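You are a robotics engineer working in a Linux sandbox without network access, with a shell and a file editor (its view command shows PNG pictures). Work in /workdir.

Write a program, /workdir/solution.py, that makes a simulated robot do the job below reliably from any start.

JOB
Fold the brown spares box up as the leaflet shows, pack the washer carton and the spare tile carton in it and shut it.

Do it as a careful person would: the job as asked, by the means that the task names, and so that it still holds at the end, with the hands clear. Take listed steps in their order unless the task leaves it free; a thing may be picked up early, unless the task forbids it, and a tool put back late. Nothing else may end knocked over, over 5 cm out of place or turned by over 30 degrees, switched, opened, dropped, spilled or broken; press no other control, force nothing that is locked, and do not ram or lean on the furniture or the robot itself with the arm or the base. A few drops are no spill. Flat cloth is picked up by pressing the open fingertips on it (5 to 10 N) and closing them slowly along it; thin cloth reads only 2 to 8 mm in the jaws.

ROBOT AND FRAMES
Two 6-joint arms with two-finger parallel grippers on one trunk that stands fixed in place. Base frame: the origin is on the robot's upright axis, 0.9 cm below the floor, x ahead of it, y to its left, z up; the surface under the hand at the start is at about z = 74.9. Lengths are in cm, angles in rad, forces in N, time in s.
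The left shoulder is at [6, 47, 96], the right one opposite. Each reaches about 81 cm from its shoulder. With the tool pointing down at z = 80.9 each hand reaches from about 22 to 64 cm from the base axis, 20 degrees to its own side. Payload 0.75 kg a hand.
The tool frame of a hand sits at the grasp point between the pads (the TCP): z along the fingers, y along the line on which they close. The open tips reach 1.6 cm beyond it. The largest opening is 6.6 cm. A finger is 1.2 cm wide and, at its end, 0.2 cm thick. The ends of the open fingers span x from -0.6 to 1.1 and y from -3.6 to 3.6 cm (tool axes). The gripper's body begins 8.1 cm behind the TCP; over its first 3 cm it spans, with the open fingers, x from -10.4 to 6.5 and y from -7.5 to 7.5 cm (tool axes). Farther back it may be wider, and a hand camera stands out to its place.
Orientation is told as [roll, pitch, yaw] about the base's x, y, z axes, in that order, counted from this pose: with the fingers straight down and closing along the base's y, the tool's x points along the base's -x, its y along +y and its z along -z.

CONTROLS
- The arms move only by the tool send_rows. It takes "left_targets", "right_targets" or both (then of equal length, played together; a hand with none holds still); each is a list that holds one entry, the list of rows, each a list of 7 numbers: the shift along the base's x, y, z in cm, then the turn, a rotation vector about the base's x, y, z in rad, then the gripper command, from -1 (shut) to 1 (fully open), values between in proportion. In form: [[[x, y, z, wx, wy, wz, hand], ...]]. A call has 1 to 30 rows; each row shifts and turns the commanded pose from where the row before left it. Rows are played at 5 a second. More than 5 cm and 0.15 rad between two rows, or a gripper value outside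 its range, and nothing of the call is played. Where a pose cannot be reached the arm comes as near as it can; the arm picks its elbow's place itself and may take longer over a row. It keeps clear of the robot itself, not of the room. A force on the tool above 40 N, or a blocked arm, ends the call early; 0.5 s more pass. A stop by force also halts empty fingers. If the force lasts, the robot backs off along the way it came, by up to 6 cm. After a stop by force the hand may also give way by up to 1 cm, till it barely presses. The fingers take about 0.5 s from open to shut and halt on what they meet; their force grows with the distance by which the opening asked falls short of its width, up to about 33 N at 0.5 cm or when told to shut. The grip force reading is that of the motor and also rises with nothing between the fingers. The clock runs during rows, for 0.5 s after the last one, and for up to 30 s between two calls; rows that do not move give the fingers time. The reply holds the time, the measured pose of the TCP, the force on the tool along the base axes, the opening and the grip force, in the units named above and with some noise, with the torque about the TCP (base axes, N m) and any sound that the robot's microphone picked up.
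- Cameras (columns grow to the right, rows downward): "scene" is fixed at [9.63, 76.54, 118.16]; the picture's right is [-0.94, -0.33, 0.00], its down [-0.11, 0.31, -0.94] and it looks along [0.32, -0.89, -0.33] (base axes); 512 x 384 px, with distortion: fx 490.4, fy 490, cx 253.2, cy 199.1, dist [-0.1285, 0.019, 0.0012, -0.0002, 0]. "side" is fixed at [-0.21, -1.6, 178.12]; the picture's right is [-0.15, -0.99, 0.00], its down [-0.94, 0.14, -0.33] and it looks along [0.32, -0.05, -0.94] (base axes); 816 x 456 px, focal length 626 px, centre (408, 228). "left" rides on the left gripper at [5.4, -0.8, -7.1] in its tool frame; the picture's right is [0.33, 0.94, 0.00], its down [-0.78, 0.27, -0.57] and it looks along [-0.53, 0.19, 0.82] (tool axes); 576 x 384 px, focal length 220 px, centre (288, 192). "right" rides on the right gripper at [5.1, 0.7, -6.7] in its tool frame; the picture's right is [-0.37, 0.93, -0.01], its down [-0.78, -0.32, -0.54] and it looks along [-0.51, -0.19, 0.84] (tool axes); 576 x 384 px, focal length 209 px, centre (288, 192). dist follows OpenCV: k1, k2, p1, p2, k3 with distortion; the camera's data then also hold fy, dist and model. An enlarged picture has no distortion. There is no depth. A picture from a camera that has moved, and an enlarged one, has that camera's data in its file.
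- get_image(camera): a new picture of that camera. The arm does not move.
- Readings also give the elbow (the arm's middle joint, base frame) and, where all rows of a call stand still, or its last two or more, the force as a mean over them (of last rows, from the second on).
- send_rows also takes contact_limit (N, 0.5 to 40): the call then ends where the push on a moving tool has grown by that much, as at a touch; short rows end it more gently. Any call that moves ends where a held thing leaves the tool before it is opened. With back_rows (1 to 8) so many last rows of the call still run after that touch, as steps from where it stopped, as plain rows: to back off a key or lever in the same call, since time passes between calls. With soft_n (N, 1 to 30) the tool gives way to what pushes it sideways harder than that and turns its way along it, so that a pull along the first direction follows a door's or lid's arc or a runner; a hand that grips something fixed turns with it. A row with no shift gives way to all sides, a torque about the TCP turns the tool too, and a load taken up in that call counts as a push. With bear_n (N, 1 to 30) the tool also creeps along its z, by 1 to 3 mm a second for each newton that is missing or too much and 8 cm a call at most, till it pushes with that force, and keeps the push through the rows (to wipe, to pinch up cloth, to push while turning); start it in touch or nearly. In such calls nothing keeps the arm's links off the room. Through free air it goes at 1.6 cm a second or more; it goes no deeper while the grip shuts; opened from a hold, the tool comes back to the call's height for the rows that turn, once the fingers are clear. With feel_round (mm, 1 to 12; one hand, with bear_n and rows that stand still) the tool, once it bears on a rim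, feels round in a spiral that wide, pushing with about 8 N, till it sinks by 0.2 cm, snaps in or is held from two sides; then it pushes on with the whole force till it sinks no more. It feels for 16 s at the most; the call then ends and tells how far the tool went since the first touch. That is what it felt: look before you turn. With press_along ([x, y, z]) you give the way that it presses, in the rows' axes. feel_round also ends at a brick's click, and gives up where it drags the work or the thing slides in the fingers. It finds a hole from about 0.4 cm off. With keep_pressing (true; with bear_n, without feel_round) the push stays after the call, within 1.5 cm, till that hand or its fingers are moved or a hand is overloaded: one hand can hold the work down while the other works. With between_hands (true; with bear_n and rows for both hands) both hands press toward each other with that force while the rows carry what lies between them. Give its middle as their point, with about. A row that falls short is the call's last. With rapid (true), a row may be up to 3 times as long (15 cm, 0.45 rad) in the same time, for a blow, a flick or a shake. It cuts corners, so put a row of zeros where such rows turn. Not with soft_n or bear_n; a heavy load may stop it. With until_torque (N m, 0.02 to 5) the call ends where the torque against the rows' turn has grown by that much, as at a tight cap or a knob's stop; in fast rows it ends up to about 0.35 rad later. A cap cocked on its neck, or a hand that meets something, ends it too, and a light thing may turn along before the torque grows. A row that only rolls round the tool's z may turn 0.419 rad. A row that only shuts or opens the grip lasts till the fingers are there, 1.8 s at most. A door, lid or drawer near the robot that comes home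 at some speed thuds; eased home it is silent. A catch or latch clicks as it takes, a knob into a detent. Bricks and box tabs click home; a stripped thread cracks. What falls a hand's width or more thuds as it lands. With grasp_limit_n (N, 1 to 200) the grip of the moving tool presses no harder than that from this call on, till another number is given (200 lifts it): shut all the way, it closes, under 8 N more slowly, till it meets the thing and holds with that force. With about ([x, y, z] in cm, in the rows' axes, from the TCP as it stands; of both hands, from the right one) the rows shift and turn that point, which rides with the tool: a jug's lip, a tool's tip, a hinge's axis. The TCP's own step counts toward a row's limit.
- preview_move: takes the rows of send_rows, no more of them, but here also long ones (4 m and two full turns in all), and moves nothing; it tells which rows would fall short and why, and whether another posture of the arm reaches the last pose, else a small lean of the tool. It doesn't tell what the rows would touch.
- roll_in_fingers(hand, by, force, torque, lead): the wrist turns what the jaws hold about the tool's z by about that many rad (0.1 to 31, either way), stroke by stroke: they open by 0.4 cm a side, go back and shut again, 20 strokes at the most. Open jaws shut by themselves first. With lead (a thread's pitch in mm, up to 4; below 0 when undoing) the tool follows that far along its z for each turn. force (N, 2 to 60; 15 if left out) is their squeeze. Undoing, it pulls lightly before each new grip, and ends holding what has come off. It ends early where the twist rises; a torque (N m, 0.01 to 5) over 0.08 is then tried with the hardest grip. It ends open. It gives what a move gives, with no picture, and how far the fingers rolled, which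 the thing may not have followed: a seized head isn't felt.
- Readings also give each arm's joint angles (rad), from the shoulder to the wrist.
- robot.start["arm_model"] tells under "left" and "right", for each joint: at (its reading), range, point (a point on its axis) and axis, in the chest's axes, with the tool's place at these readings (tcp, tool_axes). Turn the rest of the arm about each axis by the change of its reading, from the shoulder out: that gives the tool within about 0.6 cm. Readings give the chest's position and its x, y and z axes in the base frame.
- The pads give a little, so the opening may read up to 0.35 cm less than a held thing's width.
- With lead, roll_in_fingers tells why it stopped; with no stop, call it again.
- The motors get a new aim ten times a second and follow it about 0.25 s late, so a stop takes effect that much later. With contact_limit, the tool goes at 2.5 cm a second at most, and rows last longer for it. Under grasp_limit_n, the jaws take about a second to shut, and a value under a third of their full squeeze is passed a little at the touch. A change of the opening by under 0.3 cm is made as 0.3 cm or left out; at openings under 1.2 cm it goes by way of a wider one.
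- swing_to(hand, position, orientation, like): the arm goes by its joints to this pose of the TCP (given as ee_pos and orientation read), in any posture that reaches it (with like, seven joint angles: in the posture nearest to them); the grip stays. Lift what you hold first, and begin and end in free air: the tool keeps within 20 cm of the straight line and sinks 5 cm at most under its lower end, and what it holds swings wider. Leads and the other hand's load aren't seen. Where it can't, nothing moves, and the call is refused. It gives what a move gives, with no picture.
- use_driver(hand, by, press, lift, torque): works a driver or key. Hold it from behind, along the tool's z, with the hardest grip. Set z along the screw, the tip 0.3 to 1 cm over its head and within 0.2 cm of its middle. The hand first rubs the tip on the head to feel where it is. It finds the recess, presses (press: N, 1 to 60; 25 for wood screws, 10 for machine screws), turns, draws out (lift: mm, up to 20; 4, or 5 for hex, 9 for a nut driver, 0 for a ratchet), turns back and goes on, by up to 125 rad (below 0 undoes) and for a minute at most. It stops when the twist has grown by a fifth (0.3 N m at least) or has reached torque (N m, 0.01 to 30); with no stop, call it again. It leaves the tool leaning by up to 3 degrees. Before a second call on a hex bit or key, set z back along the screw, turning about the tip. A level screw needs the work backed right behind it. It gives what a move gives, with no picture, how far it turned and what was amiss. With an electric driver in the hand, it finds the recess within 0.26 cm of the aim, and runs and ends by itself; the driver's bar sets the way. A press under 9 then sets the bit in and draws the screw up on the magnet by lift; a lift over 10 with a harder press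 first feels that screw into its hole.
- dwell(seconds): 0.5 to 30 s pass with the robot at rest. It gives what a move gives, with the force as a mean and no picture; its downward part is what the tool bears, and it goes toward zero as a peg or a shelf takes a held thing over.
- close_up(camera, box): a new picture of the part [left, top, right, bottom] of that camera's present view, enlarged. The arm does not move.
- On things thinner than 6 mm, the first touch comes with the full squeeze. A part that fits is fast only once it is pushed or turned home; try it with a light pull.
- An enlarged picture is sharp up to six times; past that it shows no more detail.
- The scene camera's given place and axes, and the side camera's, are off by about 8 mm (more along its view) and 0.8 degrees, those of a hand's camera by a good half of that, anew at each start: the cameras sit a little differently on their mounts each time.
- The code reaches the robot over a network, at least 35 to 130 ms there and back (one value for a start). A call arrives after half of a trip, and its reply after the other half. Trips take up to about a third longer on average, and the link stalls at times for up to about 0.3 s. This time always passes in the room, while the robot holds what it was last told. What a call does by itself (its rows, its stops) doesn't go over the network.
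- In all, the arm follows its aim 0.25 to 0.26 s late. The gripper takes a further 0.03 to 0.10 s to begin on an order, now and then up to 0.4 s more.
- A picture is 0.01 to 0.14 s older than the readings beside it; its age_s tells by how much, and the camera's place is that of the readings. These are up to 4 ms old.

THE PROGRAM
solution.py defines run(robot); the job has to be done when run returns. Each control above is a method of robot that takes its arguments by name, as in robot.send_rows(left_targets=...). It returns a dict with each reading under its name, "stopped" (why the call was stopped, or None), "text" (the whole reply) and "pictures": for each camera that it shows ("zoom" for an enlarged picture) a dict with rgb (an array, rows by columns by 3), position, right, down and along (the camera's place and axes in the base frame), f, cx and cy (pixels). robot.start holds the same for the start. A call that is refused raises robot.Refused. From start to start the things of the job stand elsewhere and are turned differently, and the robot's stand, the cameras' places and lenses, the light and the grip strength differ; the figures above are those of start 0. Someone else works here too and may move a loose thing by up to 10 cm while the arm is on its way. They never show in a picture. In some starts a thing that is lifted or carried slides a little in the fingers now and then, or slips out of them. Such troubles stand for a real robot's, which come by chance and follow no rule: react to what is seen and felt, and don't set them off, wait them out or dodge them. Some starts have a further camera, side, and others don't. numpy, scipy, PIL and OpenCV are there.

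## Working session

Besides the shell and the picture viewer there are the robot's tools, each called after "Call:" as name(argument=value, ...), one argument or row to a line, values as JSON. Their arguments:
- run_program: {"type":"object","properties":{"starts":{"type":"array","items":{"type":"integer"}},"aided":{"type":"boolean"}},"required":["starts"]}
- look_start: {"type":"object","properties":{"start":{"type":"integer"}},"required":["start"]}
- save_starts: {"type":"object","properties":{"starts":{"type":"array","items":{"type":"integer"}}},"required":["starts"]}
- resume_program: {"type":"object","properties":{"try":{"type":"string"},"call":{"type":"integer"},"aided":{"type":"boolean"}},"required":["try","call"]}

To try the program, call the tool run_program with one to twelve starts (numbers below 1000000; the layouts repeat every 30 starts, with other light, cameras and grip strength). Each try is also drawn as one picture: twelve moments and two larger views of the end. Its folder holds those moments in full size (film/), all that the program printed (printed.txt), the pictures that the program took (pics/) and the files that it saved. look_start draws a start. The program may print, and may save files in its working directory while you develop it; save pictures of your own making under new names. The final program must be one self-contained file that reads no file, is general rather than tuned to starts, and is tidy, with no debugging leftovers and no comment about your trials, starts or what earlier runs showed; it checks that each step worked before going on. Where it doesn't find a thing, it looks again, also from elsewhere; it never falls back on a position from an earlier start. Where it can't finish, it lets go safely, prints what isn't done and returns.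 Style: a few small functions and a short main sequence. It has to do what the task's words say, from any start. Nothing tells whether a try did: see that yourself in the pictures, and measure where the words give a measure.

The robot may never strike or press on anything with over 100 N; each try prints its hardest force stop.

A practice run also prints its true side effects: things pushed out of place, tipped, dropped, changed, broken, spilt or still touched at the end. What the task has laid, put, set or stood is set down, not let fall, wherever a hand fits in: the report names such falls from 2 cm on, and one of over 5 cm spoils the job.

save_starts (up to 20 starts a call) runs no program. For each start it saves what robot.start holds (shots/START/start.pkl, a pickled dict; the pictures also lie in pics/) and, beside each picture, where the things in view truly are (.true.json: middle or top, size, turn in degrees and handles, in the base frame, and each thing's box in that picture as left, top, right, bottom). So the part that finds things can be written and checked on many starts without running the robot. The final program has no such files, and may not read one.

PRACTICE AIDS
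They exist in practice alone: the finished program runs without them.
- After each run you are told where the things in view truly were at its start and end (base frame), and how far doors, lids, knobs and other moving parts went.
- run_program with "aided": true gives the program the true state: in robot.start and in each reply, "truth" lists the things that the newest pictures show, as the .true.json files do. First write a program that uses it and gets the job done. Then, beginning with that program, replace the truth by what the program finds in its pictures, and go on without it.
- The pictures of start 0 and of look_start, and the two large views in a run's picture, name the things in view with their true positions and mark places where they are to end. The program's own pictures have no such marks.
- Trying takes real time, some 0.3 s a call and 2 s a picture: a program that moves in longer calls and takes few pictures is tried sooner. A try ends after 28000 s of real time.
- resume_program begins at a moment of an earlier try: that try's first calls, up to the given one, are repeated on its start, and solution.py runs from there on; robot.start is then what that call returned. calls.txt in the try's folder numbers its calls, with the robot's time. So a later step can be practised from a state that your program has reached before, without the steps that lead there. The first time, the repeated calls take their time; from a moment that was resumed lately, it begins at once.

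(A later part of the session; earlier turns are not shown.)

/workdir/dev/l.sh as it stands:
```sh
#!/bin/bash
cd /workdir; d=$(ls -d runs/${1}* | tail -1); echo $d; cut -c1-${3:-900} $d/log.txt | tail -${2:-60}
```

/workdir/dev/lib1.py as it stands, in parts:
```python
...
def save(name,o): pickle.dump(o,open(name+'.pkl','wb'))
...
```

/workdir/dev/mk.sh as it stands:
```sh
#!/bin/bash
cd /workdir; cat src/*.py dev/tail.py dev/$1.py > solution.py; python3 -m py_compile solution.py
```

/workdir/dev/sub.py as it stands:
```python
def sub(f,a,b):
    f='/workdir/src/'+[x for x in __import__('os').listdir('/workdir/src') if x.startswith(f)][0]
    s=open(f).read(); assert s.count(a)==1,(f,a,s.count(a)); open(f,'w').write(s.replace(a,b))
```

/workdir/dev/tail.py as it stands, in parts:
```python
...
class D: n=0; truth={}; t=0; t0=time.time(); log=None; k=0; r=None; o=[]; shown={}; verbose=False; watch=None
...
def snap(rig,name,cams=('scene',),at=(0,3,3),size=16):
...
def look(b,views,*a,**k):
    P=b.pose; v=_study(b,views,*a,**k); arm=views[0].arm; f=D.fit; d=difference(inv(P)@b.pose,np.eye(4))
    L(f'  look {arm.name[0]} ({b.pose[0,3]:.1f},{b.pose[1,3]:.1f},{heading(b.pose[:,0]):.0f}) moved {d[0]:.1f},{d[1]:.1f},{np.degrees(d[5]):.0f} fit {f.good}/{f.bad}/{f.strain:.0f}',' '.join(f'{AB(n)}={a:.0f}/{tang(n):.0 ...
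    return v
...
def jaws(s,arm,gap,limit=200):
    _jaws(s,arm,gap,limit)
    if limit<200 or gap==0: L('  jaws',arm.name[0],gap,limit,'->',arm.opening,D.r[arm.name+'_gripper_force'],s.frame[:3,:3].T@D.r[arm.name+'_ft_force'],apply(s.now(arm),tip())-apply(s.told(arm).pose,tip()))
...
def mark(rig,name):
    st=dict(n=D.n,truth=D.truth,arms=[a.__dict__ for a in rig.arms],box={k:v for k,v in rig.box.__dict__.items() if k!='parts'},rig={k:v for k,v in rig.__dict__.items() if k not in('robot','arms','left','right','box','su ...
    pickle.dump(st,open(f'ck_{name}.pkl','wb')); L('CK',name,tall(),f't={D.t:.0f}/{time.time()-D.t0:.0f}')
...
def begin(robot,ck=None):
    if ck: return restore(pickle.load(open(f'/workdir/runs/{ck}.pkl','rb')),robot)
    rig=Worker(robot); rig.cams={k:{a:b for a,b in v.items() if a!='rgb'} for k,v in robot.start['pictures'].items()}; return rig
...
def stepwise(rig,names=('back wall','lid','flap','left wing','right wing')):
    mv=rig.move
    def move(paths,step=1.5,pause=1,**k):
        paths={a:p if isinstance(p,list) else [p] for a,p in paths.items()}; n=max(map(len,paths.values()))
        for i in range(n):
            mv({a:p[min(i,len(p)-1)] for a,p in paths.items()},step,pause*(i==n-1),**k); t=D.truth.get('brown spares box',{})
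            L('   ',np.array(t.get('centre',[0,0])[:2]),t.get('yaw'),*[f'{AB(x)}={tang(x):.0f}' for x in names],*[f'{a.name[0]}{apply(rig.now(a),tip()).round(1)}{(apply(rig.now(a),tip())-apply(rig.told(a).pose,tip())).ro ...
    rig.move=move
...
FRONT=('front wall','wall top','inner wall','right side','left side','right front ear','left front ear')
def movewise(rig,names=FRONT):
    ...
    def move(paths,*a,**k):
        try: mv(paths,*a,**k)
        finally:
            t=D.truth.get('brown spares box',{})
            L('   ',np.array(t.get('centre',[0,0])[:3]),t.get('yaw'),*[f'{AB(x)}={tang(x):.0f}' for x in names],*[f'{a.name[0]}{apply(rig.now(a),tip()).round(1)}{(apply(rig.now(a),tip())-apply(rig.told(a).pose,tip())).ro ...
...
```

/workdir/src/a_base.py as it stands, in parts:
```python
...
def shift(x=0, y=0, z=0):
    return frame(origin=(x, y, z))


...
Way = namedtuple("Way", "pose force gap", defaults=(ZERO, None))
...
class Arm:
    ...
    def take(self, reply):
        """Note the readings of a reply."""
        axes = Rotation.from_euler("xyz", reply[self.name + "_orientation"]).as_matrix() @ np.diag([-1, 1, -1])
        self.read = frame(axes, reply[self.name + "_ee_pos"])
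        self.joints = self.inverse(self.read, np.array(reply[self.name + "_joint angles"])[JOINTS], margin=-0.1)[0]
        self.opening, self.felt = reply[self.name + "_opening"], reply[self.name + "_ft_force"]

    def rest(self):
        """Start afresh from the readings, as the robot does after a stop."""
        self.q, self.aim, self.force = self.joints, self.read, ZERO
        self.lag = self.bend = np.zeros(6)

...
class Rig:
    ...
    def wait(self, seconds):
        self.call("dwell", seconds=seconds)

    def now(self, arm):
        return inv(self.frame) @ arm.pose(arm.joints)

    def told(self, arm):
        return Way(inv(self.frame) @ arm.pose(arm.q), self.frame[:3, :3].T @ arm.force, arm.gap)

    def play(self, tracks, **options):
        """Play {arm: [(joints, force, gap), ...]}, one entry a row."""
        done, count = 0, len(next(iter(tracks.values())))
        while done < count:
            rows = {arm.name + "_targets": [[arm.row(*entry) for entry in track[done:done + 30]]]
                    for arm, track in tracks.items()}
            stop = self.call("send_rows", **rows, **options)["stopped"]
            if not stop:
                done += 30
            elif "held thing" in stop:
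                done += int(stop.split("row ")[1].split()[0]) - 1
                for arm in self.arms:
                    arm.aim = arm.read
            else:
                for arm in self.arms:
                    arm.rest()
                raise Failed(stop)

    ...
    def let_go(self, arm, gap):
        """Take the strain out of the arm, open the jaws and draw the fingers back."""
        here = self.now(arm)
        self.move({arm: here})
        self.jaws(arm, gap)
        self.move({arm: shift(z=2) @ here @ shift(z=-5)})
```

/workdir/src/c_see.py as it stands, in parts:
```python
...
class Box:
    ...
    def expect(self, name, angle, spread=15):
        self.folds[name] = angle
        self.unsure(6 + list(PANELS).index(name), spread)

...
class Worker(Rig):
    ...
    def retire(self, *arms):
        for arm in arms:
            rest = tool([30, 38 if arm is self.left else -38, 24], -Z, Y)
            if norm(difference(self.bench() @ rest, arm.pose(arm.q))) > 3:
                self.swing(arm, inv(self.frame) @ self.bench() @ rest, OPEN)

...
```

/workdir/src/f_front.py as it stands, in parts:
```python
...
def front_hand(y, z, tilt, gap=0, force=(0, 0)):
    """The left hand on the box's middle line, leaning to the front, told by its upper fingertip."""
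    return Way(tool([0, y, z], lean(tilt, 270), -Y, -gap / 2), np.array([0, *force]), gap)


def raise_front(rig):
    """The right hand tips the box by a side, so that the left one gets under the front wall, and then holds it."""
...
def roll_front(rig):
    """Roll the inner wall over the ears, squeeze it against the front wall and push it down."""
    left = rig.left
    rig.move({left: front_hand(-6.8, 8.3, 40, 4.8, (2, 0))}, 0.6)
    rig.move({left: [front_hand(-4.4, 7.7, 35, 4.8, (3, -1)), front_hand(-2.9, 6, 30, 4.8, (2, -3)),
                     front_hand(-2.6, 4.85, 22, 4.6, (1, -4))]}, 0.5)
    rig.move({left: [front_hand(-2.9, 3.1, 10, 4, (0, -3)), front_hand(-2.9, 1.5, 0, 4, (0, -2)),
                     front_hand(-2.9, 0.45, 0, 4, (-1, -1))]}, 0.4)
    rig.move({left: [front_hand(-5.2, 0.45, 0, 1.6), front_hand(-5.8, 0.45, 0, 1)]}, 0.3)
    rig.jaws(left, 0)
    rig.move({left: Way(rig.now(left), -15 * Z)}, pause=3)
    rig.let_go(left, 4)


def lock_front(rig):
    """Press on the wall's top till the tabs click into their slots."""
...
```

Call:
resume_program(
  try="077_start76",
  call=456,
  aided=true,
)

```text
start 76: the program ran to its end; ended at 1290 s after 29 calls; force stops 0; side effects: spares box right side is still touched; picture: runs/079_start76/film.png
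truly, at the start (base frame, cm): brown spares box middle [34.0, -18.8, 73.5], turned -99.0 degrees; washer carton middle [44.6, 6.2, 74.4], turned 121.0 degrees; brown spares box inside top [34.2, -18.8, 73.7], turned -99.0 degrees; spare tile carton middle [27.3, -1.2, 74.4], turned 142.0 degrees; valve housing middle [38.0, -43.2, 76.7], turned -55.0 degrees; brown spares box right lid wing middle [50.0, -30.4, 73.5], turned to 0.0 degrees (shut 90.0, open 0.0); brown spares box right back ear middle [41.2, -30.0, 73.5], turned to 0.0 degrees (shut 90.0, open 0.0); plunger tube middle [45.2, -51.6, 77.7], turned -106.0 degrees; brown spares box lid middle [51.1, -21.6, 73.5], turned to -0.0 degrees (shut 90.0, open 0.0); brown spares box back wall middle [42.8, -20.2, 73.5], turned to -0.0 degrees (shut 90.0, open 0.0); brown spares box right side middle [32.4, -28.6, 73.5], turned to -0.0 degrees (shut 90.0, open 0.0); brown spares box lid flap middle [58.9, -22.8, 73.5], turned to 0.0 degrees (shut 90.0, open 0.0); brown spares box left front ear middle [26.5, -7.6, 73.5], turned to -0.0 degrees (shut 90.0, open 0.0); ring weight middle [36.6, -53.3, 74.0], turned -79.0 degrees; brown spares box left lid wing middle [52.8, -12.8, 73.5], turned to 0.0 degrees (shut 90.0, open 0.0); brown spares box left side middle [35.6, -9.0, 73.5], turned to -0.0 degrees (shut 90.0, open 0.0)
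truly, at the end (base frame, cm): brown spares box middle [34.0, 1.9, 73.6], turned -178.0 degrees; washer carton middle [34.4, 28.7, 74.4], turned 135.0 degrees; brown spares box inside top [34.0, 1.8, 73.7], turned -178.0 degrees; spare tile carton middle [40.4, 35.2, 74.4], turned -170.0 degrees; brown spares box right side middle [26.4, 1.7, 75.8], turned to 89.8 degrees (shut 90.0, open 0.0); brown spares box wall top middle [33.8, 8.3, 78.1], turned to 80.8 degrees (shut 90.0, open 0.0); brown spares box right back ear middle [29.1, -4.7, 75.8], turned to 86.4 degrees (shut 90.0, open 0.0); brown spares box inner wall middle [33.8, 7.9, 75.9], turned to 98.1 degrees (shut 90.0, open 0.0); brown spares box right front ear middle [29.0, 8.1, 75.8], turned to 89.6 degrees (shut 90.0, open 0.0); brown spares box front wall middle [33.8, 8.6, 75.8], turned to 89.4 degrees (shut 90.0, open 0.0); brown spares box left front ear middle [38.7, 8.4, 75.9], turned to 89.6 degrees (shut 90.0, open 0.0); brown spares box back wall middle [34.3, -7.0, 73.6], turned to -0.4 degrees (shut 90.0, open 0.0); brown spares box left side middle [41.7, 2.2, 75.8], turned to 88.7 degrees (shut 90.0, open 0.0); brown spares box left back ear middle [39.4, -4.6, 75.9], turned to 82.1 degrees (shut 90.0, open 0.0); brown spares box right lid wing middle [25.7, -15.9, 73.6], turned to 0.8 degrees (shut 90.0, open 0.0); brown spares box lid middle [34.5, -15.4, 73.5], turned to 0.2 degrees (shut 90.0, open 0.0)
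truly, parts that move: brown spares box right lid wing turns from 90 (shut) to 0 (open) degrees: 0 at the start, 0 to 0.8 on the way, 0.8 at the end; brown spares box right back ear turns from 90 (shut) to 0 (open) degrees: 0 at the start, 0 to 86.6 on the way, 86.4 at the end; brown spares box lid turns from 90 (shut) to 0 (open) degrees: -0 at the start, -0 to 3.3 on the way, 0.2 at the end; brown spares box back wall turns from 90 (shut) to 0 (open) degrees: -0 at the start, -0.4 to 14.2 on the way, -0.4 at the end; brown spares box right side turns from 90 (shut) to 0 (open) degrees: -0 at the start, -0 to 91.7 on the way, 89.8 at the end; brown spares box lid flap turns from 90 (shut) to 0 (open) degrees: 0 at the start, 0 to 0 on the way, 0 at the end; brown spares box left front ear turns from 90 (shut) to 0 (open) degrees: -0 at the start, -0 to 97.3 on the way, 89.6 at the end; brown spares box left lid wing turns from 90 (shut) to 0 (open) degrees: 0 at the start, 0 to 0 on the way, 0 at the end
```

```bash
cd /workdir && dev/l.sh 079 60 200
```

```text
runs/079_start76
456 raise_front t=0/0
463   jaws r 0 18 -> 0.2 22.5 [2.02 2.08 1.  ] [-0.08  0.09 -0.16]
467 roll_front t=1254/33
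468     [34.4  1.5 73.5] 179.0 FW=87 WT=4 IW=2 RS=89 LS=77 RFE=89 LFE=89 l[ 0.3 -8.4  6.6][ 0.3  0.2 -0.2][-1.  2. -3.] 4.79
469     [34.4  1.5 73.5] 179.0 FW=91 WT=83 IW=11 RS=89 LS=88 RFE=91 LFE=97 l[ 0.1 -4.6  3.8][ 0.1  0.1 -0.2][ 2. -4.  4.] 4.49
470     [34.4  1.5 73.5] 179.0 FW=90 WT=98 IW=41 RS=90 LS=90 RFE=90 LFE=91 l[ 0.1 -4.5  0.6][0.1 0.4 0.1][ 2. -1.  3.] 4.06
471   !! stopped stopped in row 7 (left hand): the held thing left the tool; the commanded pose is now the measured one
472     [34.4  1.6 74. ] -180.0 FW=90 WT=77 IW=104 RS=92 LS=89 RFE=90 LFE=90 l[ 0.1 -6.   0.8][0.1 0.3 0.4][-2.  5. -6.] 0.93
473     [34.4  1.7 74. ] -180.0 FW=90 WT=77 IW=104 RS=92 LS=89 RFE=90 LFE=90 l[ 0.1 -6.   0.9][0.1 0.3 0.4][-2.  5. -1.] 0.84
473   jaws l 0 200 -> 0.84 23.0 [-2.05  5.12 -1.1 ] [0.14 0.32 0.41]
474     [34.1  1.9 73.9] -179.0 FW=90 WT=77 IW=104 RS=92 LS=89 RFE=90 LFE=90 l[ 0.6 -6.2  0.7][ 0.4 -0.3 -0.1][-3.  5.  0.] 0.82
475     [34.   2.  73.9] -179.0 FW=90 WT=77 IW=104 RS=92 LS=89 RFE=90 LFE=90 l[ 0.6 -6.3  0.8][ 0.1 -0.1  0.1][-2.  3. -4.] 0.82
476     [34.   2.  73.6] -179.0 FW=90 WT=77 IW=102 RS=90 LS=88 RFE=90 LFE=90 l[ 0.5 -6.   1.6][-0.1  0.2  0.8][-2.  3. -2.] 4.03
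477     [34.   2.  73.6] -179.0 FW=90 WT=78 IW=101 RS=90 LS=88 RFE=90 LFE=90 l[ 0.2 -5.7  8.6][-0.3  0.5  0.9][-1. -0. -1.] 4.03
477 lock_front t=1274/66
480     [34.   1.9 73.6] -179.0 FW=90 WT=78 IW=101 RS=90 LS=89 RFE=90 LFE=90 l[-0.1 -6.3  5.4][-0.1 -0.1  0.1][-0.  0.  2.] 3.02
481   !! heard click, click
481     [34.   1.9 73.6] -179.0 FW=90 WT=81 IW=98 RS=90 LS=89 RFE=90 LFE=90 l[ 0.  -6.4  4.8][ 0.  -0.2 -0. ][ 0. -0.  8.] 3.02
482     [34.   1.9 73.6] -179.0 FW=89 WT=81 IW=98 RS=90 LS=89 RFE=90 LFE=90 l[ 0.  -6.4  4.8][ 0.  -0.3 -0. ][-1.  1. 14.] 3.02
483     [34.   1.9 73.6] -179.0 FW=90 WT=81 IW=98 RS=90 LS=89 RFE=90 LFE=90 l[ 0.  -6.4  4.8][ 0.  -0.3 -0. ][-2.  1. 17.] 3.02
484     [34.   1.9 73.6] -179.0 FW=89 WT=81 IW=98 RS=90 LS=89 RFE=90 LFE=90 l[ 0.  -6.4  4.8][ 0.  -0.3 -0. ][-3.  5. 28.] 3.02
485     [34.   1.9 73.6] -178.0 FW=89 WT=81 IW=98 RS=90 LS=89 RFE=90 LFE=90 l[-0.1 -6.2  8.9][-0.1 -0.1  0. ][-0. -0. -3.] 3.02
485 END FW=89 WT=81 IW=98 RS=90 LS=89 RFE=90 LFE=90 RBE=86 LBE=82 RW=1 t=1290/90
```

```bash
cd /workdir && cat > dev/g30.py <<'EOF'
def go(robot):
    rig=begin(robot,'077_start76/ck_fold_ears'); rig.frame=rig.box.pose; left=rig.left
    for a in rig.arms: a.take(robot.start); a.rest(); a.gap=0
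    movewise(rig); cams=('side','left','right')
    rig.move({left:rig.told(left)}); snap(rig,'a',cams,(0,-5,3),12)
    rig.move({left: Way(rig.now(left), -15 * Z)}, pause=3)
    rig.let_go(left, 4); snap(rig,'b',cams,(0,-5,3),12)
    lock_front(rig); snap(rig,'c',cams,(0,-5,3),12)
    if 'click' in rig.heard: return
    for name in ("front wall", "wall top", "inner wall"): rig.box.expect(name, 50)
    rig.retire(rig.left); rig.let_go(rig.right,3); rig.look(rig.left); del rig.move; mark(rig,'open')
    stepwise(rig,FRONT); raise_front(rig); snap(rig,'d',cams,(0,-5,3),12)
    try: roll_front(rig)
    finally: snap(rig,'e',cams,(0,-5,3),12)
EOF
dev/mk.sh g30
```

```text
(no output)
```

Call:
resume_program(
  try="077_start76",
  call=472,
  aided=true,
)

```text
start 76: the program ran to its end; ended at 1293 s after 22 calls; force stops 0; side effects: spares box right side is still touched; picture: runs/080_start76/film.png
truly, at the start (base frame, cm): brown spares box middle [34.0, -18.8, 73.5], turned -99.0 degrees; washer carton middle [44.6, 6.2, 74.4], turned 121.0 degrees; brown spares box inside top [34.2, -18.8, 73.7], turned -99.0 degrees; spare tile carton middle [27.3, -1.2, 74.4], turned 142.0 degrees; valve housing middle [38.0, -43.2, 76.7], turned -55.0 degrees; brown spares box right lid wing middle [50.0, -30.4, 73.5], turned to 0.0 degrees (shut 90.0, open 0.0); brown spares box right back ear middle [41.2, -30.0, 73.5], turned to 0.0 degrees (shut 90.0, open 0.0); plunger tube middle [45.2, -51.6, 77.7], turned -106.0 degrees; brown spares box lid middle [51.1, -21.6, 73.5], turned to -0.0 degrees (shut 90.0, open 0.0); brown spares box back wall middle [42.8, -20.2, 73.5], turned to -0.0 degrees (shut 90.0, open 0.0); brown spares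 box right side middle [32.4, -28.6, 73.5], turned to -0.0 degrees (shut 90.0, open 0.0); brown spares box lid flap middle [58.9, -22.8, 73.5], turned to 0.0 degrees (shut 90.0, open 0.0); brown spares box left front ear middle [26.5, -7.6, 73.5], turned to -0.0 degrees (shut 90.0, open 0.0); ring weight middle [36.6, -53.3, 74.0], turned -79.0 degrees; brown spares box left lid wing middle [52.8, -12.8, 73.5], turned to 0.0 degrees (shut 90.0, open 0.0); brown spares box left side middle [35.6, -9.0, 73.5], turned to -0.0 degrees (shut 90.0, open 0.0)
truly, at the end (base frame, cm): brown spares box middle [34.0, 1.9, 73.5], turned -179.0 degrees; washer carton middle [34.4, 28.7, 74.4], turned 135.0 degrees; brown spares box inside top [34.0, 1.7, 73.7], turned -179.0 degrees; spare tile carton middle [40.4, 35.2, 74.4], turned -170.0 degrees; brown spares box right side middle [26.4, 1.7, 75.8], turned to 89.3 degrees (shut 90.0, open 0.0); brown spares box wall top middle [33.9, 8.2, 78.1], turned to 81.0 degrees (shut 90.0, open 0.0); brown spares box right back ear middle [29.1, -4.8, 75.8], turned to 86.4 degrees (shut 90.0, open 0.0); brown spares box inner wall middle [33.9, 7.8, 75.9], turned to 98.0 degrees (shut 90.0, open 0.0); brown spares box right front ear middle [29.1, 8.1, 75.8], turned to 89.6 degrees (shut 90.0, open 0.0); brown spares box front wall middle [33.9, 8.5, 75.8], turned to 89.4 degrees (shut 90.0, open 0.0); brown spares box left front ear middle [38.7, 8.3, 75.9], turned to 89.6 degrees (shut 90.0, open 0.0); brown spares box back wall middle [34.3, -7.1, 73.5], turned to 0.0 degrees (shut 90.0, open 0.0); brown spares box left side middle [41.7, 2.1, 75.8], turned to 88.7 degrees (shut 90.0, open 0.0); brown spares box left back ear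 middle [39.4, -4.7, 75.8], turned to 82.1 degrees (shut 90.0, open 0.0); brown spares box right lid wing middle [25.6, -16.0, 73.6], turned to 1.0 degrees (shut 90.0, open 0.0); brown spares box lid middle [34.5, -15.5, 73.5], turned to 0.1 degrees (shut 90.0, open 0.0)
truly, parts that move: brown spares box right lid wing turns from 90 (shut) to 0 (open) degrees: 0 at the start, 0 to 1 on the way, 1 at the end; brown spares box right back ear turns from 90 (shut) to 0 (open) degrees: 0 at the start, 0 to 86.6 on the way, 86.4 at the end; brown spares box lid turns from 90 (shut) to 0 (open) degrees: -0 at the start, -0 to 4.3 on the way, 0.1 at the end; brown spares box back wall turns from 90 (shut) to 0 (open) degrees: -0 at the start, -0.2 to 12.7 on the way, 0 at the end; brown spares box right side turns from 90 (shut) to 0 (open) degrees: -0 at the start, -0 to 91.7 on the way, 89.3 at the end; brown spares box lid flap turns from 90 (shut) to 0 (open) degrees: 0 at the start, 0 to 0 on the way, 0 at the end; brown spares box left front ear turns from 90 (shut) to 0 (open) degrees: -0 at the start, -0 to 98.7 on the way, 89.6 at the end; brown spares box left lid wing turns from 90 (shut) to 0 (open) degrees: 0 at the start, 0 to 0 on the way, 0 at the end
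```

```bash
cd /workdir && dev/l.sh 080 60 200; cat > dev/sn.sh <<'EOF'
#!/bin/bash
cd /workdir; python3 -c "
from PIL import Image; import glob,numpy as np
im=Image.fromarray(np.vstack([np.array(Image.open(f)) for f in sorted(glob.glob('runs/$1*/snap*'))])); im.thumbnail((1200,1200)); im.save('v/a.png')"
EOF
chmod +x dev/sn.sh; dev/sn.sh 080
```

```text
runs/080_start76
457     [34.2  1.7 73.8] -180.0 FW=90 WT=71 IW=110 RS=90 LS=89 RFE=90 LFE=90 l[ 0.2 -6.1  0.6][0.  0.  0.2][-1.  4. -7.] 0.84
461     [34.   1.9 73.8] -179.0 FW=90 WT=71 IW=109 RS=90 LS=89 RFE=90 LFE=90 l[ 0.5 -6.2  0.6][ 0.2 -0.1  0. ][-2.  7. -2.] 0.84
462     [34.   1.9 74.2] -179.0 FW=90 WT=71 IW=109 RS=92 LS=89 RFE=90 LFE=90 l[ 0.5 -6.2  1. ][0.  0.  0.4][-2.  5. -9.] 0.84
463     [34.1  1.9 73.5] -179.0 FW=90 WT=73 IW=106 RS=89 LS=88 RFE=90 LFE=90 l[ 0.3 -5.9  1.9][-0.2  0.3  1.3][-1.  3. -2.] 4.04
464     [34.1  1.9 73.5] -179.0 FW=90 WT=74 IW=105 RS=89 LS=88 RFE=90 LFE=90 l[ 0.1 -5.6  9. ][-0.3  0.6  1.4][-0.  0. -2.] 4.04
467 lock_front t=1276/68
470     [34.   1.9 73.5] -179.0 FW=90 WT=75 IW=104 RS=89 LS=88 RFE=90 LFE=90 l[-0.1 -6.1  5.5][-0.1  0.1  0.2][-1. -1.  1.] 3.04
471   !! heard click, click
471     [34.   1.8 73.5] -179.0 FW=90 WT=80 IW=98 RS=89 LS=89 RFE=90 LFE=90 l[ 0.1 -6.1  4.9][0.1 0.  0. ][ 1. -0. 11.] 3.05
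472     [34.   1.8 73.5] -179.0 FW=89 WT=80 IW=98 RS=89 LS=89 RFE=90 LFE=90 l[ 0.2 -6.2  4.9][ 0.2 -0.   0. ][-0.  1. 12.] 3.05
473     [34.   1.8 73.5] -179.0 FW=89 WT=81 IW=98 RS=89 LS=89 RFE=90 LFE=90 l[ 0.2 -6.2  4.9][ 0.2 -0.   0. ][-1.  2. 20.] 3.05
474     [34.   1.8 73.5] -179.0 FW=89 WT=81 IW=98 RS=89 LS=89 RFE=90 LFE=90 l[ 0.2 -6.2  4.8][ 0.2 -0.  -0. ][-5.  5. 28.] 3.05
475     [34.   1.9 73.5] -179.0 FW=89 WT=81 IW=98 RS=89 LS=89 RFE=90 LFE=90 l[ 0.  -6.   8.9][0.  0.2 0. ][ 0. -0. -2.] 3.04
478 END FW=89 WT=81 IW=98 RS=89 LS=89 RFE=90 LFE=90 RBE=86 LBE=82 RW=1 t=1293/93
```

```bash
cd /workdir && python3 - <<'EOF'
exec(open('dev/sub.py').read())
sub('f','''    rig.move({left: [front_hand(-2.9, 3.1, 10, 4, (0, -3)), front_hand(-2.9, 1.5, 0, 4, (0, -2)),
                     front_hand(-2.9, 0.45, 0, 4, (-1, -1))]}, 0.4)
    rig.move({left: [front_hand(-5.2, 0.45, 0, 1.6), front_hand(-5.8, 0.45, 0, 1)]}, 0.3)
    rig.jaws(left, 0)
    rig.move({left: Way(rig.now(left), -15 * Z)}, pause=3)
    rig.let_go(left, 4)
''','''    rig.move({left: [front_hand(-2.9, 3.1, 10, 4, (0, -3)), front_hand(-3.3, 2, 0, 3.6, (0, -2))]}, 0.4)
    rig.move({left: [front_hand(-4.5, 1.7, 0, 2.3, (-2, -2)), front_hand(-5.3, 1.6, 0, 1.5, (-2, -2))]}, 0.3)
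    rig.move({left: front_hand(-6.3, 1.5, 0, 0, (-2, -2))}, pause=5, grasp_limit_n=10)
    rig.move({left: front_hand(-6.3, 0.5, 0, 0, (0, -20))}, 0.2)
    rig.move({left: front_hand(-4.3, 0.5, 0, 4, (0, -4))}, grasp_limit_n=200)
    rig.move({left: front_hand(-4.3, 7, 0, 4)})
''')
EOF
cat > dev/g30.py <<'EOF'
def go(robot):
    rig=begin(robot,'077_start76/ck_fold_ears')
    rig.frame=rig.box.pose
    raise_front(rig)
    movewise(rig)
    roll_front(rig)
    lock_front(rig)
EOF
dev/mk.sh g30
```

```text
(no output)
```

Call:
resume_program(
  try="077_start76",
  call=456,
  aided=true,
)

```text
start 76: the program ran to its end; ended at 1286 s after 26 calls; force stops 0; side effects: spares box right side is still touched; picture: runs/081_start76/film.png
truly, at the start (base frame, cm): brown spares box middle [34.0, -18.8, 73.5], turned -99.0 degrees; washer carton middle [44.6, 6.2, 74.4], turned 121.0 degrees; brown spares box inside top [34.2, -18.8, 73.7], turned -99.0 degrees; spare tile carton middle [27.3, -1.2, 74.4], turned 142.0 degrees; valve housing middle [38.0, -43.2, 76.7], turned -55.0 degrees; brown spares box right lid wing middle [50.0, -30.4, 73.5], turned to 0.0 degrees (shut 90.0, open 0.0); brown spares box right back ear middle [41.2, -30.0, 73.5], turned to 0.0 degrees (shut 90.0, open 0.0); plunger tube middle [45.2, -51.6, 77.7], turned -106.0 degrees; brown spares box lid middle [51.1, -21.6, 73.5], turned to -0.0 degrees (shut 90.0, open 0.0); brown spares box back wall middle [42.8, -20.2, 73.5], turned to -0.0 degrees (shut 90.0, open 0.0); brown spares box right side middle [32.4, -28.6, 73.5], turned to -0.0 degrees (shut 90.0, open 0.0); brown spares box lid flap middle [58.9, -22.8, 73.5], turned to 0.0 degrees (shut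 90.0, open 0.0); brown spares box left front ear middle [26.5, -7.6, 73.5], turned to -0.0 degrees (shut 90.0, open 0.0); ring weight middle [36.6, -53.3, 74.0], turned -79.0 degrees; brown spares box left lid wing middle [52.8, -12.8, 73.5], turned to 0.0 degrees (shut 90.0, open 0.0); brown spares box left side middle [35.6, -9.0, 73.5], turned to -0.0 degrees (shut 90.0, open 0.0)
truly, at the end (base frame, cm): brown spares box middle [34.2, 1.8, 73.5], turned -179.0 degrees; washer carton middle [34.4, 28.7, 74.4], turned 135.0 degrees; brown spares box inside top [34.2, 1.6, 73.7], turned -179.0 degrees; spare tile carton middle [40.4, 35.2, 74.4], turned -170.0 degrees; brown spares box right side middle [26.5, 1.7, 75.8], turned to 89.8 degrees (shut 90.0, open 0.0); brown spares box inner wall middle [34.0, 10.3, 78.9], turned to 34.6 degrees (shut 90.0, open 0.0); brown spares box right back ear middle [29.2, -4.8, 75.8], turned to 86.4 degrees (shut 90.0, open 0.0); brown spares box wall top middle [34.0, 11.8, 76.9], turned to 55.3 degrees (shut 90.0, open 0.0); brown spares box right front ear middle [29.2, 8.2, 75.8], turned to 86.2 degrees (shut 90.0, open 0.0); brown spares box front wall middle [34.0, 10.2, 75.0], turned to 41.3 degrees (shut 90.0, open 0.0); brown spares box left front ear middle [39.2, 8.6, 76.1], turned to 82.3 degrees (shut 90.0, open 0.0); brown spares box back wall middle [34.3, -7.1, 73.5], turned to 0.1 degrees (shut 90.0, open 0.0); brown spares box left side middle [42.1, 1.9, 75.8], turned to 82.7 degrees (shut 90.0, open 0.0); brown spares box left back ear middle [39.7, -4.8, 76.1], turned to 82.1 degrees (shut 90.0, open 0.0); brown spares box right lid wing middle [25.6, -16.0, 73.6], turned to 0.7 degrees (shut 90.0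, open 0.0); brown spares box lid middle [34.5, -15.5, 73.5], turned to -0.1 degrees (shut 90.0, open 0.0)
truly, parts that move: brown spares box right lid wing turns from 90 (shut) to 0 (open) degrees: 0 at the start, 0 to 0.7 on the way, 0.7 at the end; brown spares box right back ear turns from 90 (shut) to 0 (open) degrees: 0 at the start, 0 to 86.6 on the way, 86.4 at the end; brown spares box lid turns from 90 (shut) to 0 (open) degrees: -0 at the start, -0.1 to 3.7 on the way, -0.1 at the end; brown spares box back wall turns from 90 (shut) to 0 (open) degrees: -0 at the start, -0.4 to 13.8 on the way, 0.1 at the end; brown spares box right side turns from 90 (shut) to 0 (open) degrees: -0 at the start, -0 to 91 on the way, 89.8 at the end; brown spares box lid flap turns from 90 (shut) to 0 (open) degrees: 0 at the start, 0 to 0 on the way, 0 at the end; brown spares box left front ear turns from 90 (shut) to 0 (open) degrees: -0 at the start, -0 to 98.3 on the way, 82.3 at the end; brown spares box left lid wing turns from 90 (shut) to 0 (open) degrees: 0 at the start, 0 to 0 on the way, 0 at the end
```

```bash
cd /workdir && dev/l.sh 081 60 200
```

```text
runs/081_start76
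456 raise_front t=0/0
463   jaws r 0 18 -> 0.2 23.1 [2.03 2.68 2.8 ] [-0.    0.06 -0.19]
467 roll_front t=1254/30
468     [34.4  1.5 73.5] 179.0 FW=86 WT=4 IW=2 RS=89 LS=77 RFE=89 LFE=89 l[ 0.3 -8.4  6.6][ 0.3  0.2 -0.2][-3.  2. -3.] 4.77
469     [34.4  1.5 73.5] 179.0 FW=91 WT=82 IW=12 RS=89 LS=88 RFE=96 LFE=98 l[ 0.  -4.8  3.8][ 0.  -0.1 -0.2][ 3. -7.  4.] 4.79
470     [34.3  1.5 73.5] 179.0 FW=91 WT=98 IW=36 RS=90 LS=90 RFE=90 LFE=92 l[-0.1 -4.7  2.3][-0.1  0.4  0.3][ 3. -3.  5.] 3.51
471     [34.3  1.6 73.5] 180.0 FW=89 WT=96 IW=63 RS=90 LS=90 RFE=90 LFE=90 l[ 0.  -5.5  2. ][0.  0.6 0.4][-3. 10.  1.] 1.93
472     [34.3  1.6 73.5] 180.0 FW=89 WT=96 IW=63 RS=90 LS=90 RFE=90 LFE=90 l[ 0.  -5.5  2. ][0.  0.8 0.5][-2. 11.  2.] 1.94
473     [34.3  1.6 73.5] -180.0 FW=89 WT=96 IW=63 RS=90 LS=90 RFE=90 LFE=90 l[ 0.  -5.4  1.5][0.  0.9 1. ][-1.  3. 26.] 2.09
474     [34.2  1.7 73.6] -180.0 FW=88 WT=96 IW=58 RS=90 LS=90 RFE=90 LFE=90 l[ 0.3 -5.7  0.7][0.3 0.6 0.2][1. 1. 0.] 4.06
475     [34.2  1.8 73.5] -179.0 FW=51 WT=55 IW=35 RS=90 LS=83 RFE=87 LFE=82 l[ 0.5 -6.   6.7][ 0.5  0.3 -0.3][ 0. -0. -2.] 4.01
475 lock_front t=1272/56
477     [34.2  1.8 73.5] -179.0 FW=39 WT=73 IW=44 RS=90 LS=84 RFE=86 LFE=85 l[-0.  -5.9  5.4][-0.   0.3  0.1][1. 0. 4.] 3.02
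478     [34.2  1.8 73.5] -179.0 FW=36 WT=77 IW=48 RS=90 LS=90 RFE=86 LFE=88 l[-0.  -5.9  5. ][-0.   0.2  0.1][ 0.  3. 10.] 3.02
479     [34.2  1.8 73.5] -179.0 FW=35 WT=77 IW=49 RS=91 LS=90 RFE=87 LFE=88 l[ 0.  -5.9  4.9][0.  0.2 0.1][ 0.  2. 15.] 2.97
480     [34.2  1.8 73.5] -179.0 FW=34 WT=77 IW=49 RS=91 LS=91 RFE=87 LFE=88 l[ 0.  -5.9  4.9][0.  0.2 0. ][-2.  4. 18.] 2.97
481     [34.2  1.8 73.5] -179.0 FW=34 WT=77 IW=50 RS=91 LS=91 RFE=87 LFE=87 l[-0.  -6.   4.9][-0.   0.2  0. ][-4.  5. 27.] 2.97
482     [34.2  1.8 73.5] -179.0 FW=41 WT=55 IW=35 RS=90 LS=83 RFE=86 LFE=82 l[-0.2 -6.2  8.6][-0.2 -0.1 -0.2][-1. -0. -1.] 3.02
482 END FW=41 WT=55 IW=35 RS=90 LS=83 RFE=86 LFE=82 RBE=86 LBE=82 RW=1 t=1286/75
```

```bash
cd /workdir && python3 - <<'EOF'
exec(open('dev/sub.py').read())
sub('f','''    rig.move({left: [front_hand(-2.9, 3.1, 10, 4, (0, -3)), front_hand(-3.3, 2, 0, 3.6, (0, -2))]}, 0.4)
    rig.move({left: [front_hand(-4.5, 1.7, 0, 2.3, (-2, -2)), front_hand(-5.3, 1.6, 0, 1.5, (-2, -2))]}, 0.3)
    rig.move({left: front_hand(-6.3, 1.5, 0, 0, (-2, -2))}, pause=5, grasp_limit_n=10)
    rig.move({left: front_hand(-6.3, 0.5, 0, 0, (0, -20))}, 0.2)
''','''    rig.move({left: [front_hand(-2.9, 3.1, 10, 4, (0, -3)), front_hand(-2.9, 1.5, 0, 4, (0, -2)),
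                     front_hand(-2.9, 0.45, 0, 4, (-1, -1))]}, 0.4)
    rig.move({left: [front_hand(-5.2, 0.45, 0, 1.6), front_hand(-5.7, 0.45, 0, 1.05)]}, 0.3)
    rig.move({left: front_hand(-5.7, 2, 0, 1.05)}, 0.3)
    rig.jaws(left, 0, 10)
    rig.move({left: front_hand(-6.25, 0.6, 0, 0, (0, -20))}, 0.2)
''')
EOF
dev/mk.sh g30
```

```text
(no output)
```

Call:
resume_program(
  try="077_start76",
  call=456,
  aided=true,
)

```text
start 76: the program ran to its end; ended at 1291 s after 29 calls; force stops 0; side effects: spares box right side is still touched; picture: runs/082_start76/film.png
truly, at the start (base frame, cm): brown spares box middle [34.0, -18.8, 73.5], turned -99.0 degrees; washer carton middle [44.6, 6.2, 74.4], turned 121.0 degrees; brown spares box inside top [34.2, -18.8, 73.7], turned -99.0 degrees; spare tile carton middle [27.3, -1.2, 74.4], turned 142.0 degrees; valve housing middle [38.0, -43.2, 76.7], turned -55.0 degrees; brown spares box right lid wing middle [50.0, -30.4, 73.5], turned to 0.0 degrees (shut 90.0, open 0.0); brown spares box right back ear middle [41.2, -30.0, 73.5], turned to 0.0 degrees (shut 90.0, open 0.0); plunger tube middle [45.2, -51.6, 77.7], turned -106.0 degrees; brown spares box lid middle [51.1, -21.6, 73.5], turned to -0.0 degrees (shut 90.0, open 0.0); brown spares box back wall middle [42.8, -20.2, 73.5], turned to -0.0 degrees (shut 90.0, open 0.0); brown spares box right side middle [32.4, -28.6, 73.5], turned to -0.0 degrees (shut 90.0, open 0.0); brown spares box lid flap middle [58.9, -22.8, 73.5], turned to 0.0 degrees (shut 90.0, open 0.0); brown spares box left front ear middle [26.5, -7.6, 73.5], turned to -0.0 degrees (shut 90.0, open 0.0); ring weight middle [36.6, -53.3, 74.0],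 turned -79.0 degrees; brown spares box left lid wing middle [52.8, -12.8, 73.5], turned to 0.0 degrees (shut 90.0, open 0.0); brown spares box left side middle [35.6, -9.0, 73.5], turned to -0.0 degrees (shut 90.0, open 0.0)
truly, at the end (base frame, cm): brown spares box middle [34.1, 1.9, 73.5], turned -178.0 degrees; washer carton middle [34.4, 28.7, 74.4], turned 135.0 degrees; brown spares box inside top [34.1, 1.8, 73.7], turned -178.0 degrees; spare tile carton middle [40.4, 35.2, 74.4], turned -170.0 degrees; brown spares box right side middle [26.4, 1.7, 75.8], turned to 89.5 degrees (shut 90.0, open 0.0); brown spares box right back ear middle [29.2, -4.7, 75.8], turned to 86.3 degrees (shut 90.0, open 0.0); brown spares box wall top middle [33.9, 8.3, 78.1], turned to 81.4 degrees (shut 90.0, open 0.0); brown spares box right front ear middle [29.1, 8.1, 75.8], turned to 89.6 degrees (shut 90.0, open 0.0); brown spares box inner wall middle [33.9, 7.9, 75.9], turned to 97.6 degrees (shut 90.0, open 0.0); brown spares box front wall middle [33.9, 8.6, 75.8], turned to 89.4 degrees (shut 90.0, open 0.0); brown spares box left front ear middle [38.8, 8.4, 75.9], turned to 89.6 degrees (shut 90.0, open 0.0); brown spares box back wall middle [34.4, -7.0, 73.5], turned to -0.2 degrees (shut 90.0, open 0.0); brown spares box left side middle [41.8, 2.2, 75.8], turned to 88.7 degrees (shut 90.0, open 0.0); brown spares box left back ear middle [39.5, -4.6, 75.8], turned to 82.1 degrees (shut 90.0, open 0.0); brown spares box right lid wing middle [25.8, -15.9, 73.6], turned to 0.6 degrees (shut 90.0, open 0.0); brown spares box lid middle [34.6, -15.4, 73.5], turned to 0.2 degrees (shut 90.0, open 0.0)
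truly, parts that move: brown spares box right lid wing turns from 90 (shut) to 0 (open) degrees: 0 at the start, 0 to 0.6 on the way, 0.6 at the end; brown spares box right back ear turns from 90 (shut) to 0 (open) degrees: 0 at the start, 0 to 86.6 on the way, 86.3 at the end; brown spares box lid turns from 90 (shut) to 0 (open) degrees: -0 at the start, -0 to 4.1 on the way, 0.2 at the end; brown spares box back wall turns from 90 (shut) to 0 (open) degrees: -0 at the start, -0.4 to 13.7 on the way, -0.2 at the end; brown spares box right side turns from 90 (shut) to 0 (open) degrees: -0 at the start, -0 to 90.1 on the way, 89.5 at the end; brown spares box lid flap turns from 90 (shut) to 0 (open) degrees: 0 at the start, 0 to 0 on the way, 0 at the end; brown spares box left front ear turns from 90 (shut) to 0 (open) degrees: -0 at the start, -0 to 98.9 on the way, 89.6 at the end; brown spares box left lid wing turns from 90 (shut) to 0 (open) degrees: 0 at the start, 0 to 0 on the way, 0 at the end
```

```bash
cd /workdir && dev/l.sh 082 60 200
```

```text
runs/082_start76
456 raise_front t=0/0
463   jaws r 0 18 -> 0.2 23.0 [1.72 2.08 0.7 ] [-0.07  0.15 -0.21]
467 roll_front t=1254/30
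468     [34.4  1.5 73.5] 179.0 FW=87 WT=4 IW=2 RS=89 LS=77 RFE=89 LFE=89 l[ 0.3 -8.4  6.6][ 0.3  0.2 -0.2][-3.  2. -3.] 4.75
469     [34.4  1.5 73.5] 179.0 FW=91 WT=81 IW=13 RS=89 LS=88 RFE=98 LFE=99 l[-0.  -4.8  3.8][-0.  -0.1 -0.2][ 3. -7.  4.] 4.76
470     [34.4  1.6 73.5] 179.0 FW=90 WT=98 IW=40 RS=90 LS=90 RFE=90 LFE=91 l[-0.  -4.5  0.7][-0.   0.4  0.2][ 2. -0.  2.] 3.93
471     [34.3  1.7 73.5] -180.0 FW=90 WT=70 IW=107 RS=90 LS=90 RFE=90 LFE=90 l[ 0.1 -5.9  0.3][ 0.1  0.3 -0.1][-3.  7. -3.] 1.09
472   !! stopped stopped in row 3 (left hand): the held thing left the tool; the commanded pose is now the measured one
473     [34.2  1.9 73.6] -179.0 FW=90 WT=78 IW=101 RS=90 LS=89 RFE=90 LFE=90 l[ 0.1 -6.2  2.6][0.1 0.  0.6][ 0.  1. -3.] 1.04
474     [34.3  1.8 73.6] -179.0 FW=90 WT=78 IW=102 RS=90 LS=89 RFE=90 LFE=90 l[-0.1 -6.1  2.7][-0.1  0.1  0.7][-2.  4. -0.] 0.89
474   jaws l 0 10 -> 0.89 9.0 [-2.46  4.22 -0.1 ] [-0.13  0.15  0.66]
475   !! heard click, click
475     [34.3  1.8 73.6] -179.0 FW=90 WT=81 IW=100 RS=90 LS=89 RFE=90 LFE=90 l[-0.1 -6.1  1.2][-0.1  0.1  0.6][-2.  4. 13.] 0.93
476     [34.1  1.9 73.5] -179.0 FW=89 WT=81 IW=98 RS=90 LS=89 RFE=90 LFE=90 l[-0.1 -6.4  0.9][-0.1 -0.1  0.4][ 0.  1. -2.] 3.99
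477     [34.1  1.9 73.5] -179.0 FW=89 WT=81 IW=98 RS=90 LS=89 RFE=90 LFE=90 l[-0.4 -5.9  7.9][-0.4  0.4  0.9][-0.  1. -2.] 3.99
477 lock_front t=1275/60
480     [34.1  1.9 73.5] -179.0 FW=89 WT=81 IW=98 RS=90 LS=89 RFE=90 LFE=90 l[-0.1 -6.4  5.5][-0.1 -0.2  0.2][-0.  0.  2.] 2.99
481     [34.1  1.9 73.5] -179.0 FW=90 WT=81 IW=98 RS=90 LS=89 RFE=90 LFE=90 l[ 0.  -6.5  4.8][ 0.  -0.4 -0.1][-0. -1. 10.] 2.99
482     [34.1  1.9 73.5] -179.0 FW=90 WT=81 IW=98 RS=90 LS=89 RFE=90 LFE=90 l[ 0.  -6.5  4.8][ 0.  -0.4 -0.1][-1.  0. 14.] 2.99
483     [34.1  1.9 73.5] -179.0 FW=89 WT=81 IW=98 RS=90 LS=89 RFE=90 LFE=90 l[ 0.  -6.6  4.8][ 0.  -0.4 -0.1][-0.  0. 18.] 2.97
484     [34.1  1.9 73.5] -179.0 FW=89 WT=81 IW=98 RS=90 LS=89 RFE=90 LFE=90 l[ 0.  -6.6  4.8][ 0.  -0.4 -0.1][-3.  2. 22.] 2.97
485     [34.1  1.9 73.5] -178.0 FW=89 WT=81 IW=98 RS=90 LS=89 RFE=90 LFE=90 l[-0.3 -6.2  9.1][-0.3 -0.1  0.2][-2.  1. -2.] 2.99
485 END FW=89 WT=81 IW=98 RS=90 LS=89 RFE=90 LFE=90 RBE=86 LBE=82 RW=1 t=1291/83
```

```bash
cd /workdir && python3 - <<'EOF'
exec(open('dev/sub.py').read())
sub('a','''                    arm.aim = arm.read
''','''                    arm.aim = shift(z=0.5) @ arm.read
''')
EOF
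cat > dev/g30.py <<'EOF'
def go(robot):
    rig=begin(robot,'077_start76/ck_fold_ears'); left=rig.left; cams=('side','left','right')
    rig.frame=rig.box.pose
    raise_front(rig)
    rig.move({left: front_hand(-6.8, 8.3, 40, 4.8, (2, 0))}, 0.6)
    rig.move({left: [front_hand(-4.4, 7.7, 35, 4.8, (3, -1)), front_hand(-2.9, 6, 30, 4.8, (2, -3)),front_hand(-2.6, 4.85, 22, 4.6, (1, -4))]}, 0.5)
    rig.move({left: [front_hand(-2.9, 3.1, 10, 4, (0, -3)), front_hand(-2.9, 1.5, 0, 4, (0, -2)),front_hand(-2.9, 0.45, 0, 4, (-1, -1))]}, 0.4)
    rig.move({left: [front_hand(-5.2, 0.45, 0, 1.45)]}, 0.3); rig.wait(5)
    rig.let_go(left,5)
    for name in ("front wall", "wall top", "inner wall"): rig.box.expect(name, 50)
    rig.retire(rig.left); rig.let_go(rig.right,3); rig.look(rig.left); mark(rig,'open')
    stepwise(rig,FRONT); raise_front(rig); snap(rig,'d',cams,(0,-5,3),12)
    try: roll_front(rig)
    finally: snap(rig,'e',cams,(0,-5,3),12)
EOF
dev/mk.sh g30
```

```text
(no output)
```

Call:
resume_program(
  try="077_start76",
  call=456,
  aided=true,
)

```text
start 76: the program ran to its end; ended at 1387 s after 67 calls; force stops 1, the hardest at 42 N; side effects: spares box inner is still touched; spares box right side is still touched; picture: runs/083_start76/film.png
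truly, at the start (base frame, cm): brown spares box middle [34.0, -18.8, 73.5], turned -99.0 degrees; washer carton middle [44.6, 6.2, 74.4], turned 121.0 degrees; brown spares box inside top [34.2, -18.8, 73.7], turned -99.0 degrees; spare tile carton middle [27.3, -1.2, 74.4], turned 142.0 degrees; valve housing middle [38.0, -43.2, 76.7], turned -55.0 degrees; brown spares box right lid wing middle [50.0, -30.4, 73.5], turned to 0.0 degrees (shut 90.0, open 0.0); brown spares box right back ear middle [41.2, -30.0, 73.5], turned to 0.0 degrees (shut 90.0, open 0.0); plunger tube middle [45.2, -51.6, 77.7], turned -106.0 degrees; brown spares box lid middle [51.1, -21.6, 73.5], turned to -0.0 degrees (shut 90.0, open 0.0); brown spares box back wall middle [42.8, -20.2, 73.5], turned to -0.0 degrees (shut 90.0, open 0.0); brown spares box right side middle [32.4, -28.6, 73.5], turned to -0.0 degrees (shut 90.0, open 0.0); brown spares box lid flap middle [58.9, -22.8, 73.5], turned to 0.0 degrees (shut 90.0, open 0.0); brown spares box left front ear middle [26.5, -7.6, 73.5], turned to -0.0 degrees (shut 90.0, open 0.0); ring weight middle [36.6, -53.3, 74.0], turned -79.0 degrees; brown spares box left lid wing middle [52.8, -12.8, 73.5], turned to 0.0 degrees (shut 90.0, open 0.0); brown spares box left side middle [35.6, -9.0, 73.5], turned to -0.0 degrees (shut 90.0, open 0.0)
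truly, at the end (base frame, cm): brown spares box middle [34.6, 1.6, 73.5], turned 178.0 degrees; washer carton middle [34.4, 28.7, 74.4], turned 135.0 degrees; brown spares box inside top [34.6, 1.4, 73.7], turned 178.0 degrees; spare tile carton middle [40.4, 35.2, 74.4], turned -170.0 degrees; brown spares box right side middle [27.1, 1.8, 75.8], turned to 91.7 degrees (shut 90.0, open 0.0); brown spares box inner wall middle [34.8, 6.7, 77.9], turned to 46.7 degrees (shut 90.0, open 0.0); brown spares box wall top middle [34.9, 9.2, 78.1], turned to 69.2 degrees (shut 90.0, open 0.0); brown spares box front wall middle [34.9, 8.9, 75.7], turned to 73.8 degrees (shut 90.0, open 0.0); brown spares box right back ear middle [29.4, -4.8, 75.7], turned to 86.3 degrees (shut 90.0, open 0.0); brown spares box right front ear middle [30.0, 7.2, 75.7], turned to 106.9 degrees (shut 90.0, open 0.0); brown spares box left front ear middle [39.6, 7.1, 75.7], turned to 103.2 degrees (shut 90.0, open 0.0); brown spares box left side middle [42.2, 1.3, 75.8], turned to 91.1 degrees (shut 90.0, open 0.0); brown spares box back wall middle [34.4, -7.4, 73.5], turned to 0.0 degrees (shut 90.0, open 0.0); brown spares box left back ear middle [39.5, -5.3, 75.7], turned to 82.1 degrees (shut 90.0, open 0.0); brown spares box right lid wing middle [25.3, -15.8, 73.6], turned to 0.7 degrees (shut 90.0, open 0.0); brown spares box lid middle [34.2, -15.8, 73.5], turned to -0.0 degrees (shut 90.0, open 0.0)
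truly, parts that move: brown spares box right lid wing turns from 90 (shut) to 0 (open) degrees: 0 at the start, 0 to 0.7 on the way, 0.7 at the end; brown spares box right back ear turns from 90 (shut) to 0 (open) degrees: 0 at the start, 0 to 86.6 on the way, 86.3 at the end; brown spares box lid turns from 90 (shut) to 0 (open) degrees: -0 at the start, -0 to 3.8 on the way, -0 at the end; brown spares box back wall turns from 90 (shut) to 0 (open) degrees: -0 at the start, -0.7 to 14.1 on the way, 0 at the end; brown spares box right side turns from 90 (shut) to 0 (open) degrees: -0 at the start, -0 to 92.1 on the way, 91.7 at the end; brown spares box lid flap turns from 90 (shut) to 0 (open) degrees: 0 at the start, 0 to 0 on the way, 0 at the end; brown spares box left front ear turns from 90 (shut) to 0 (open) degrees: -0 at the start, -0 to 107.2 on the way, 103.2 at the end; brown spares box left lid wing turns from 90 (shut) to 0 (open) degrees: 0 at the start, 0 to 0.1 on the way, 0.1 at the end
FAILED
```

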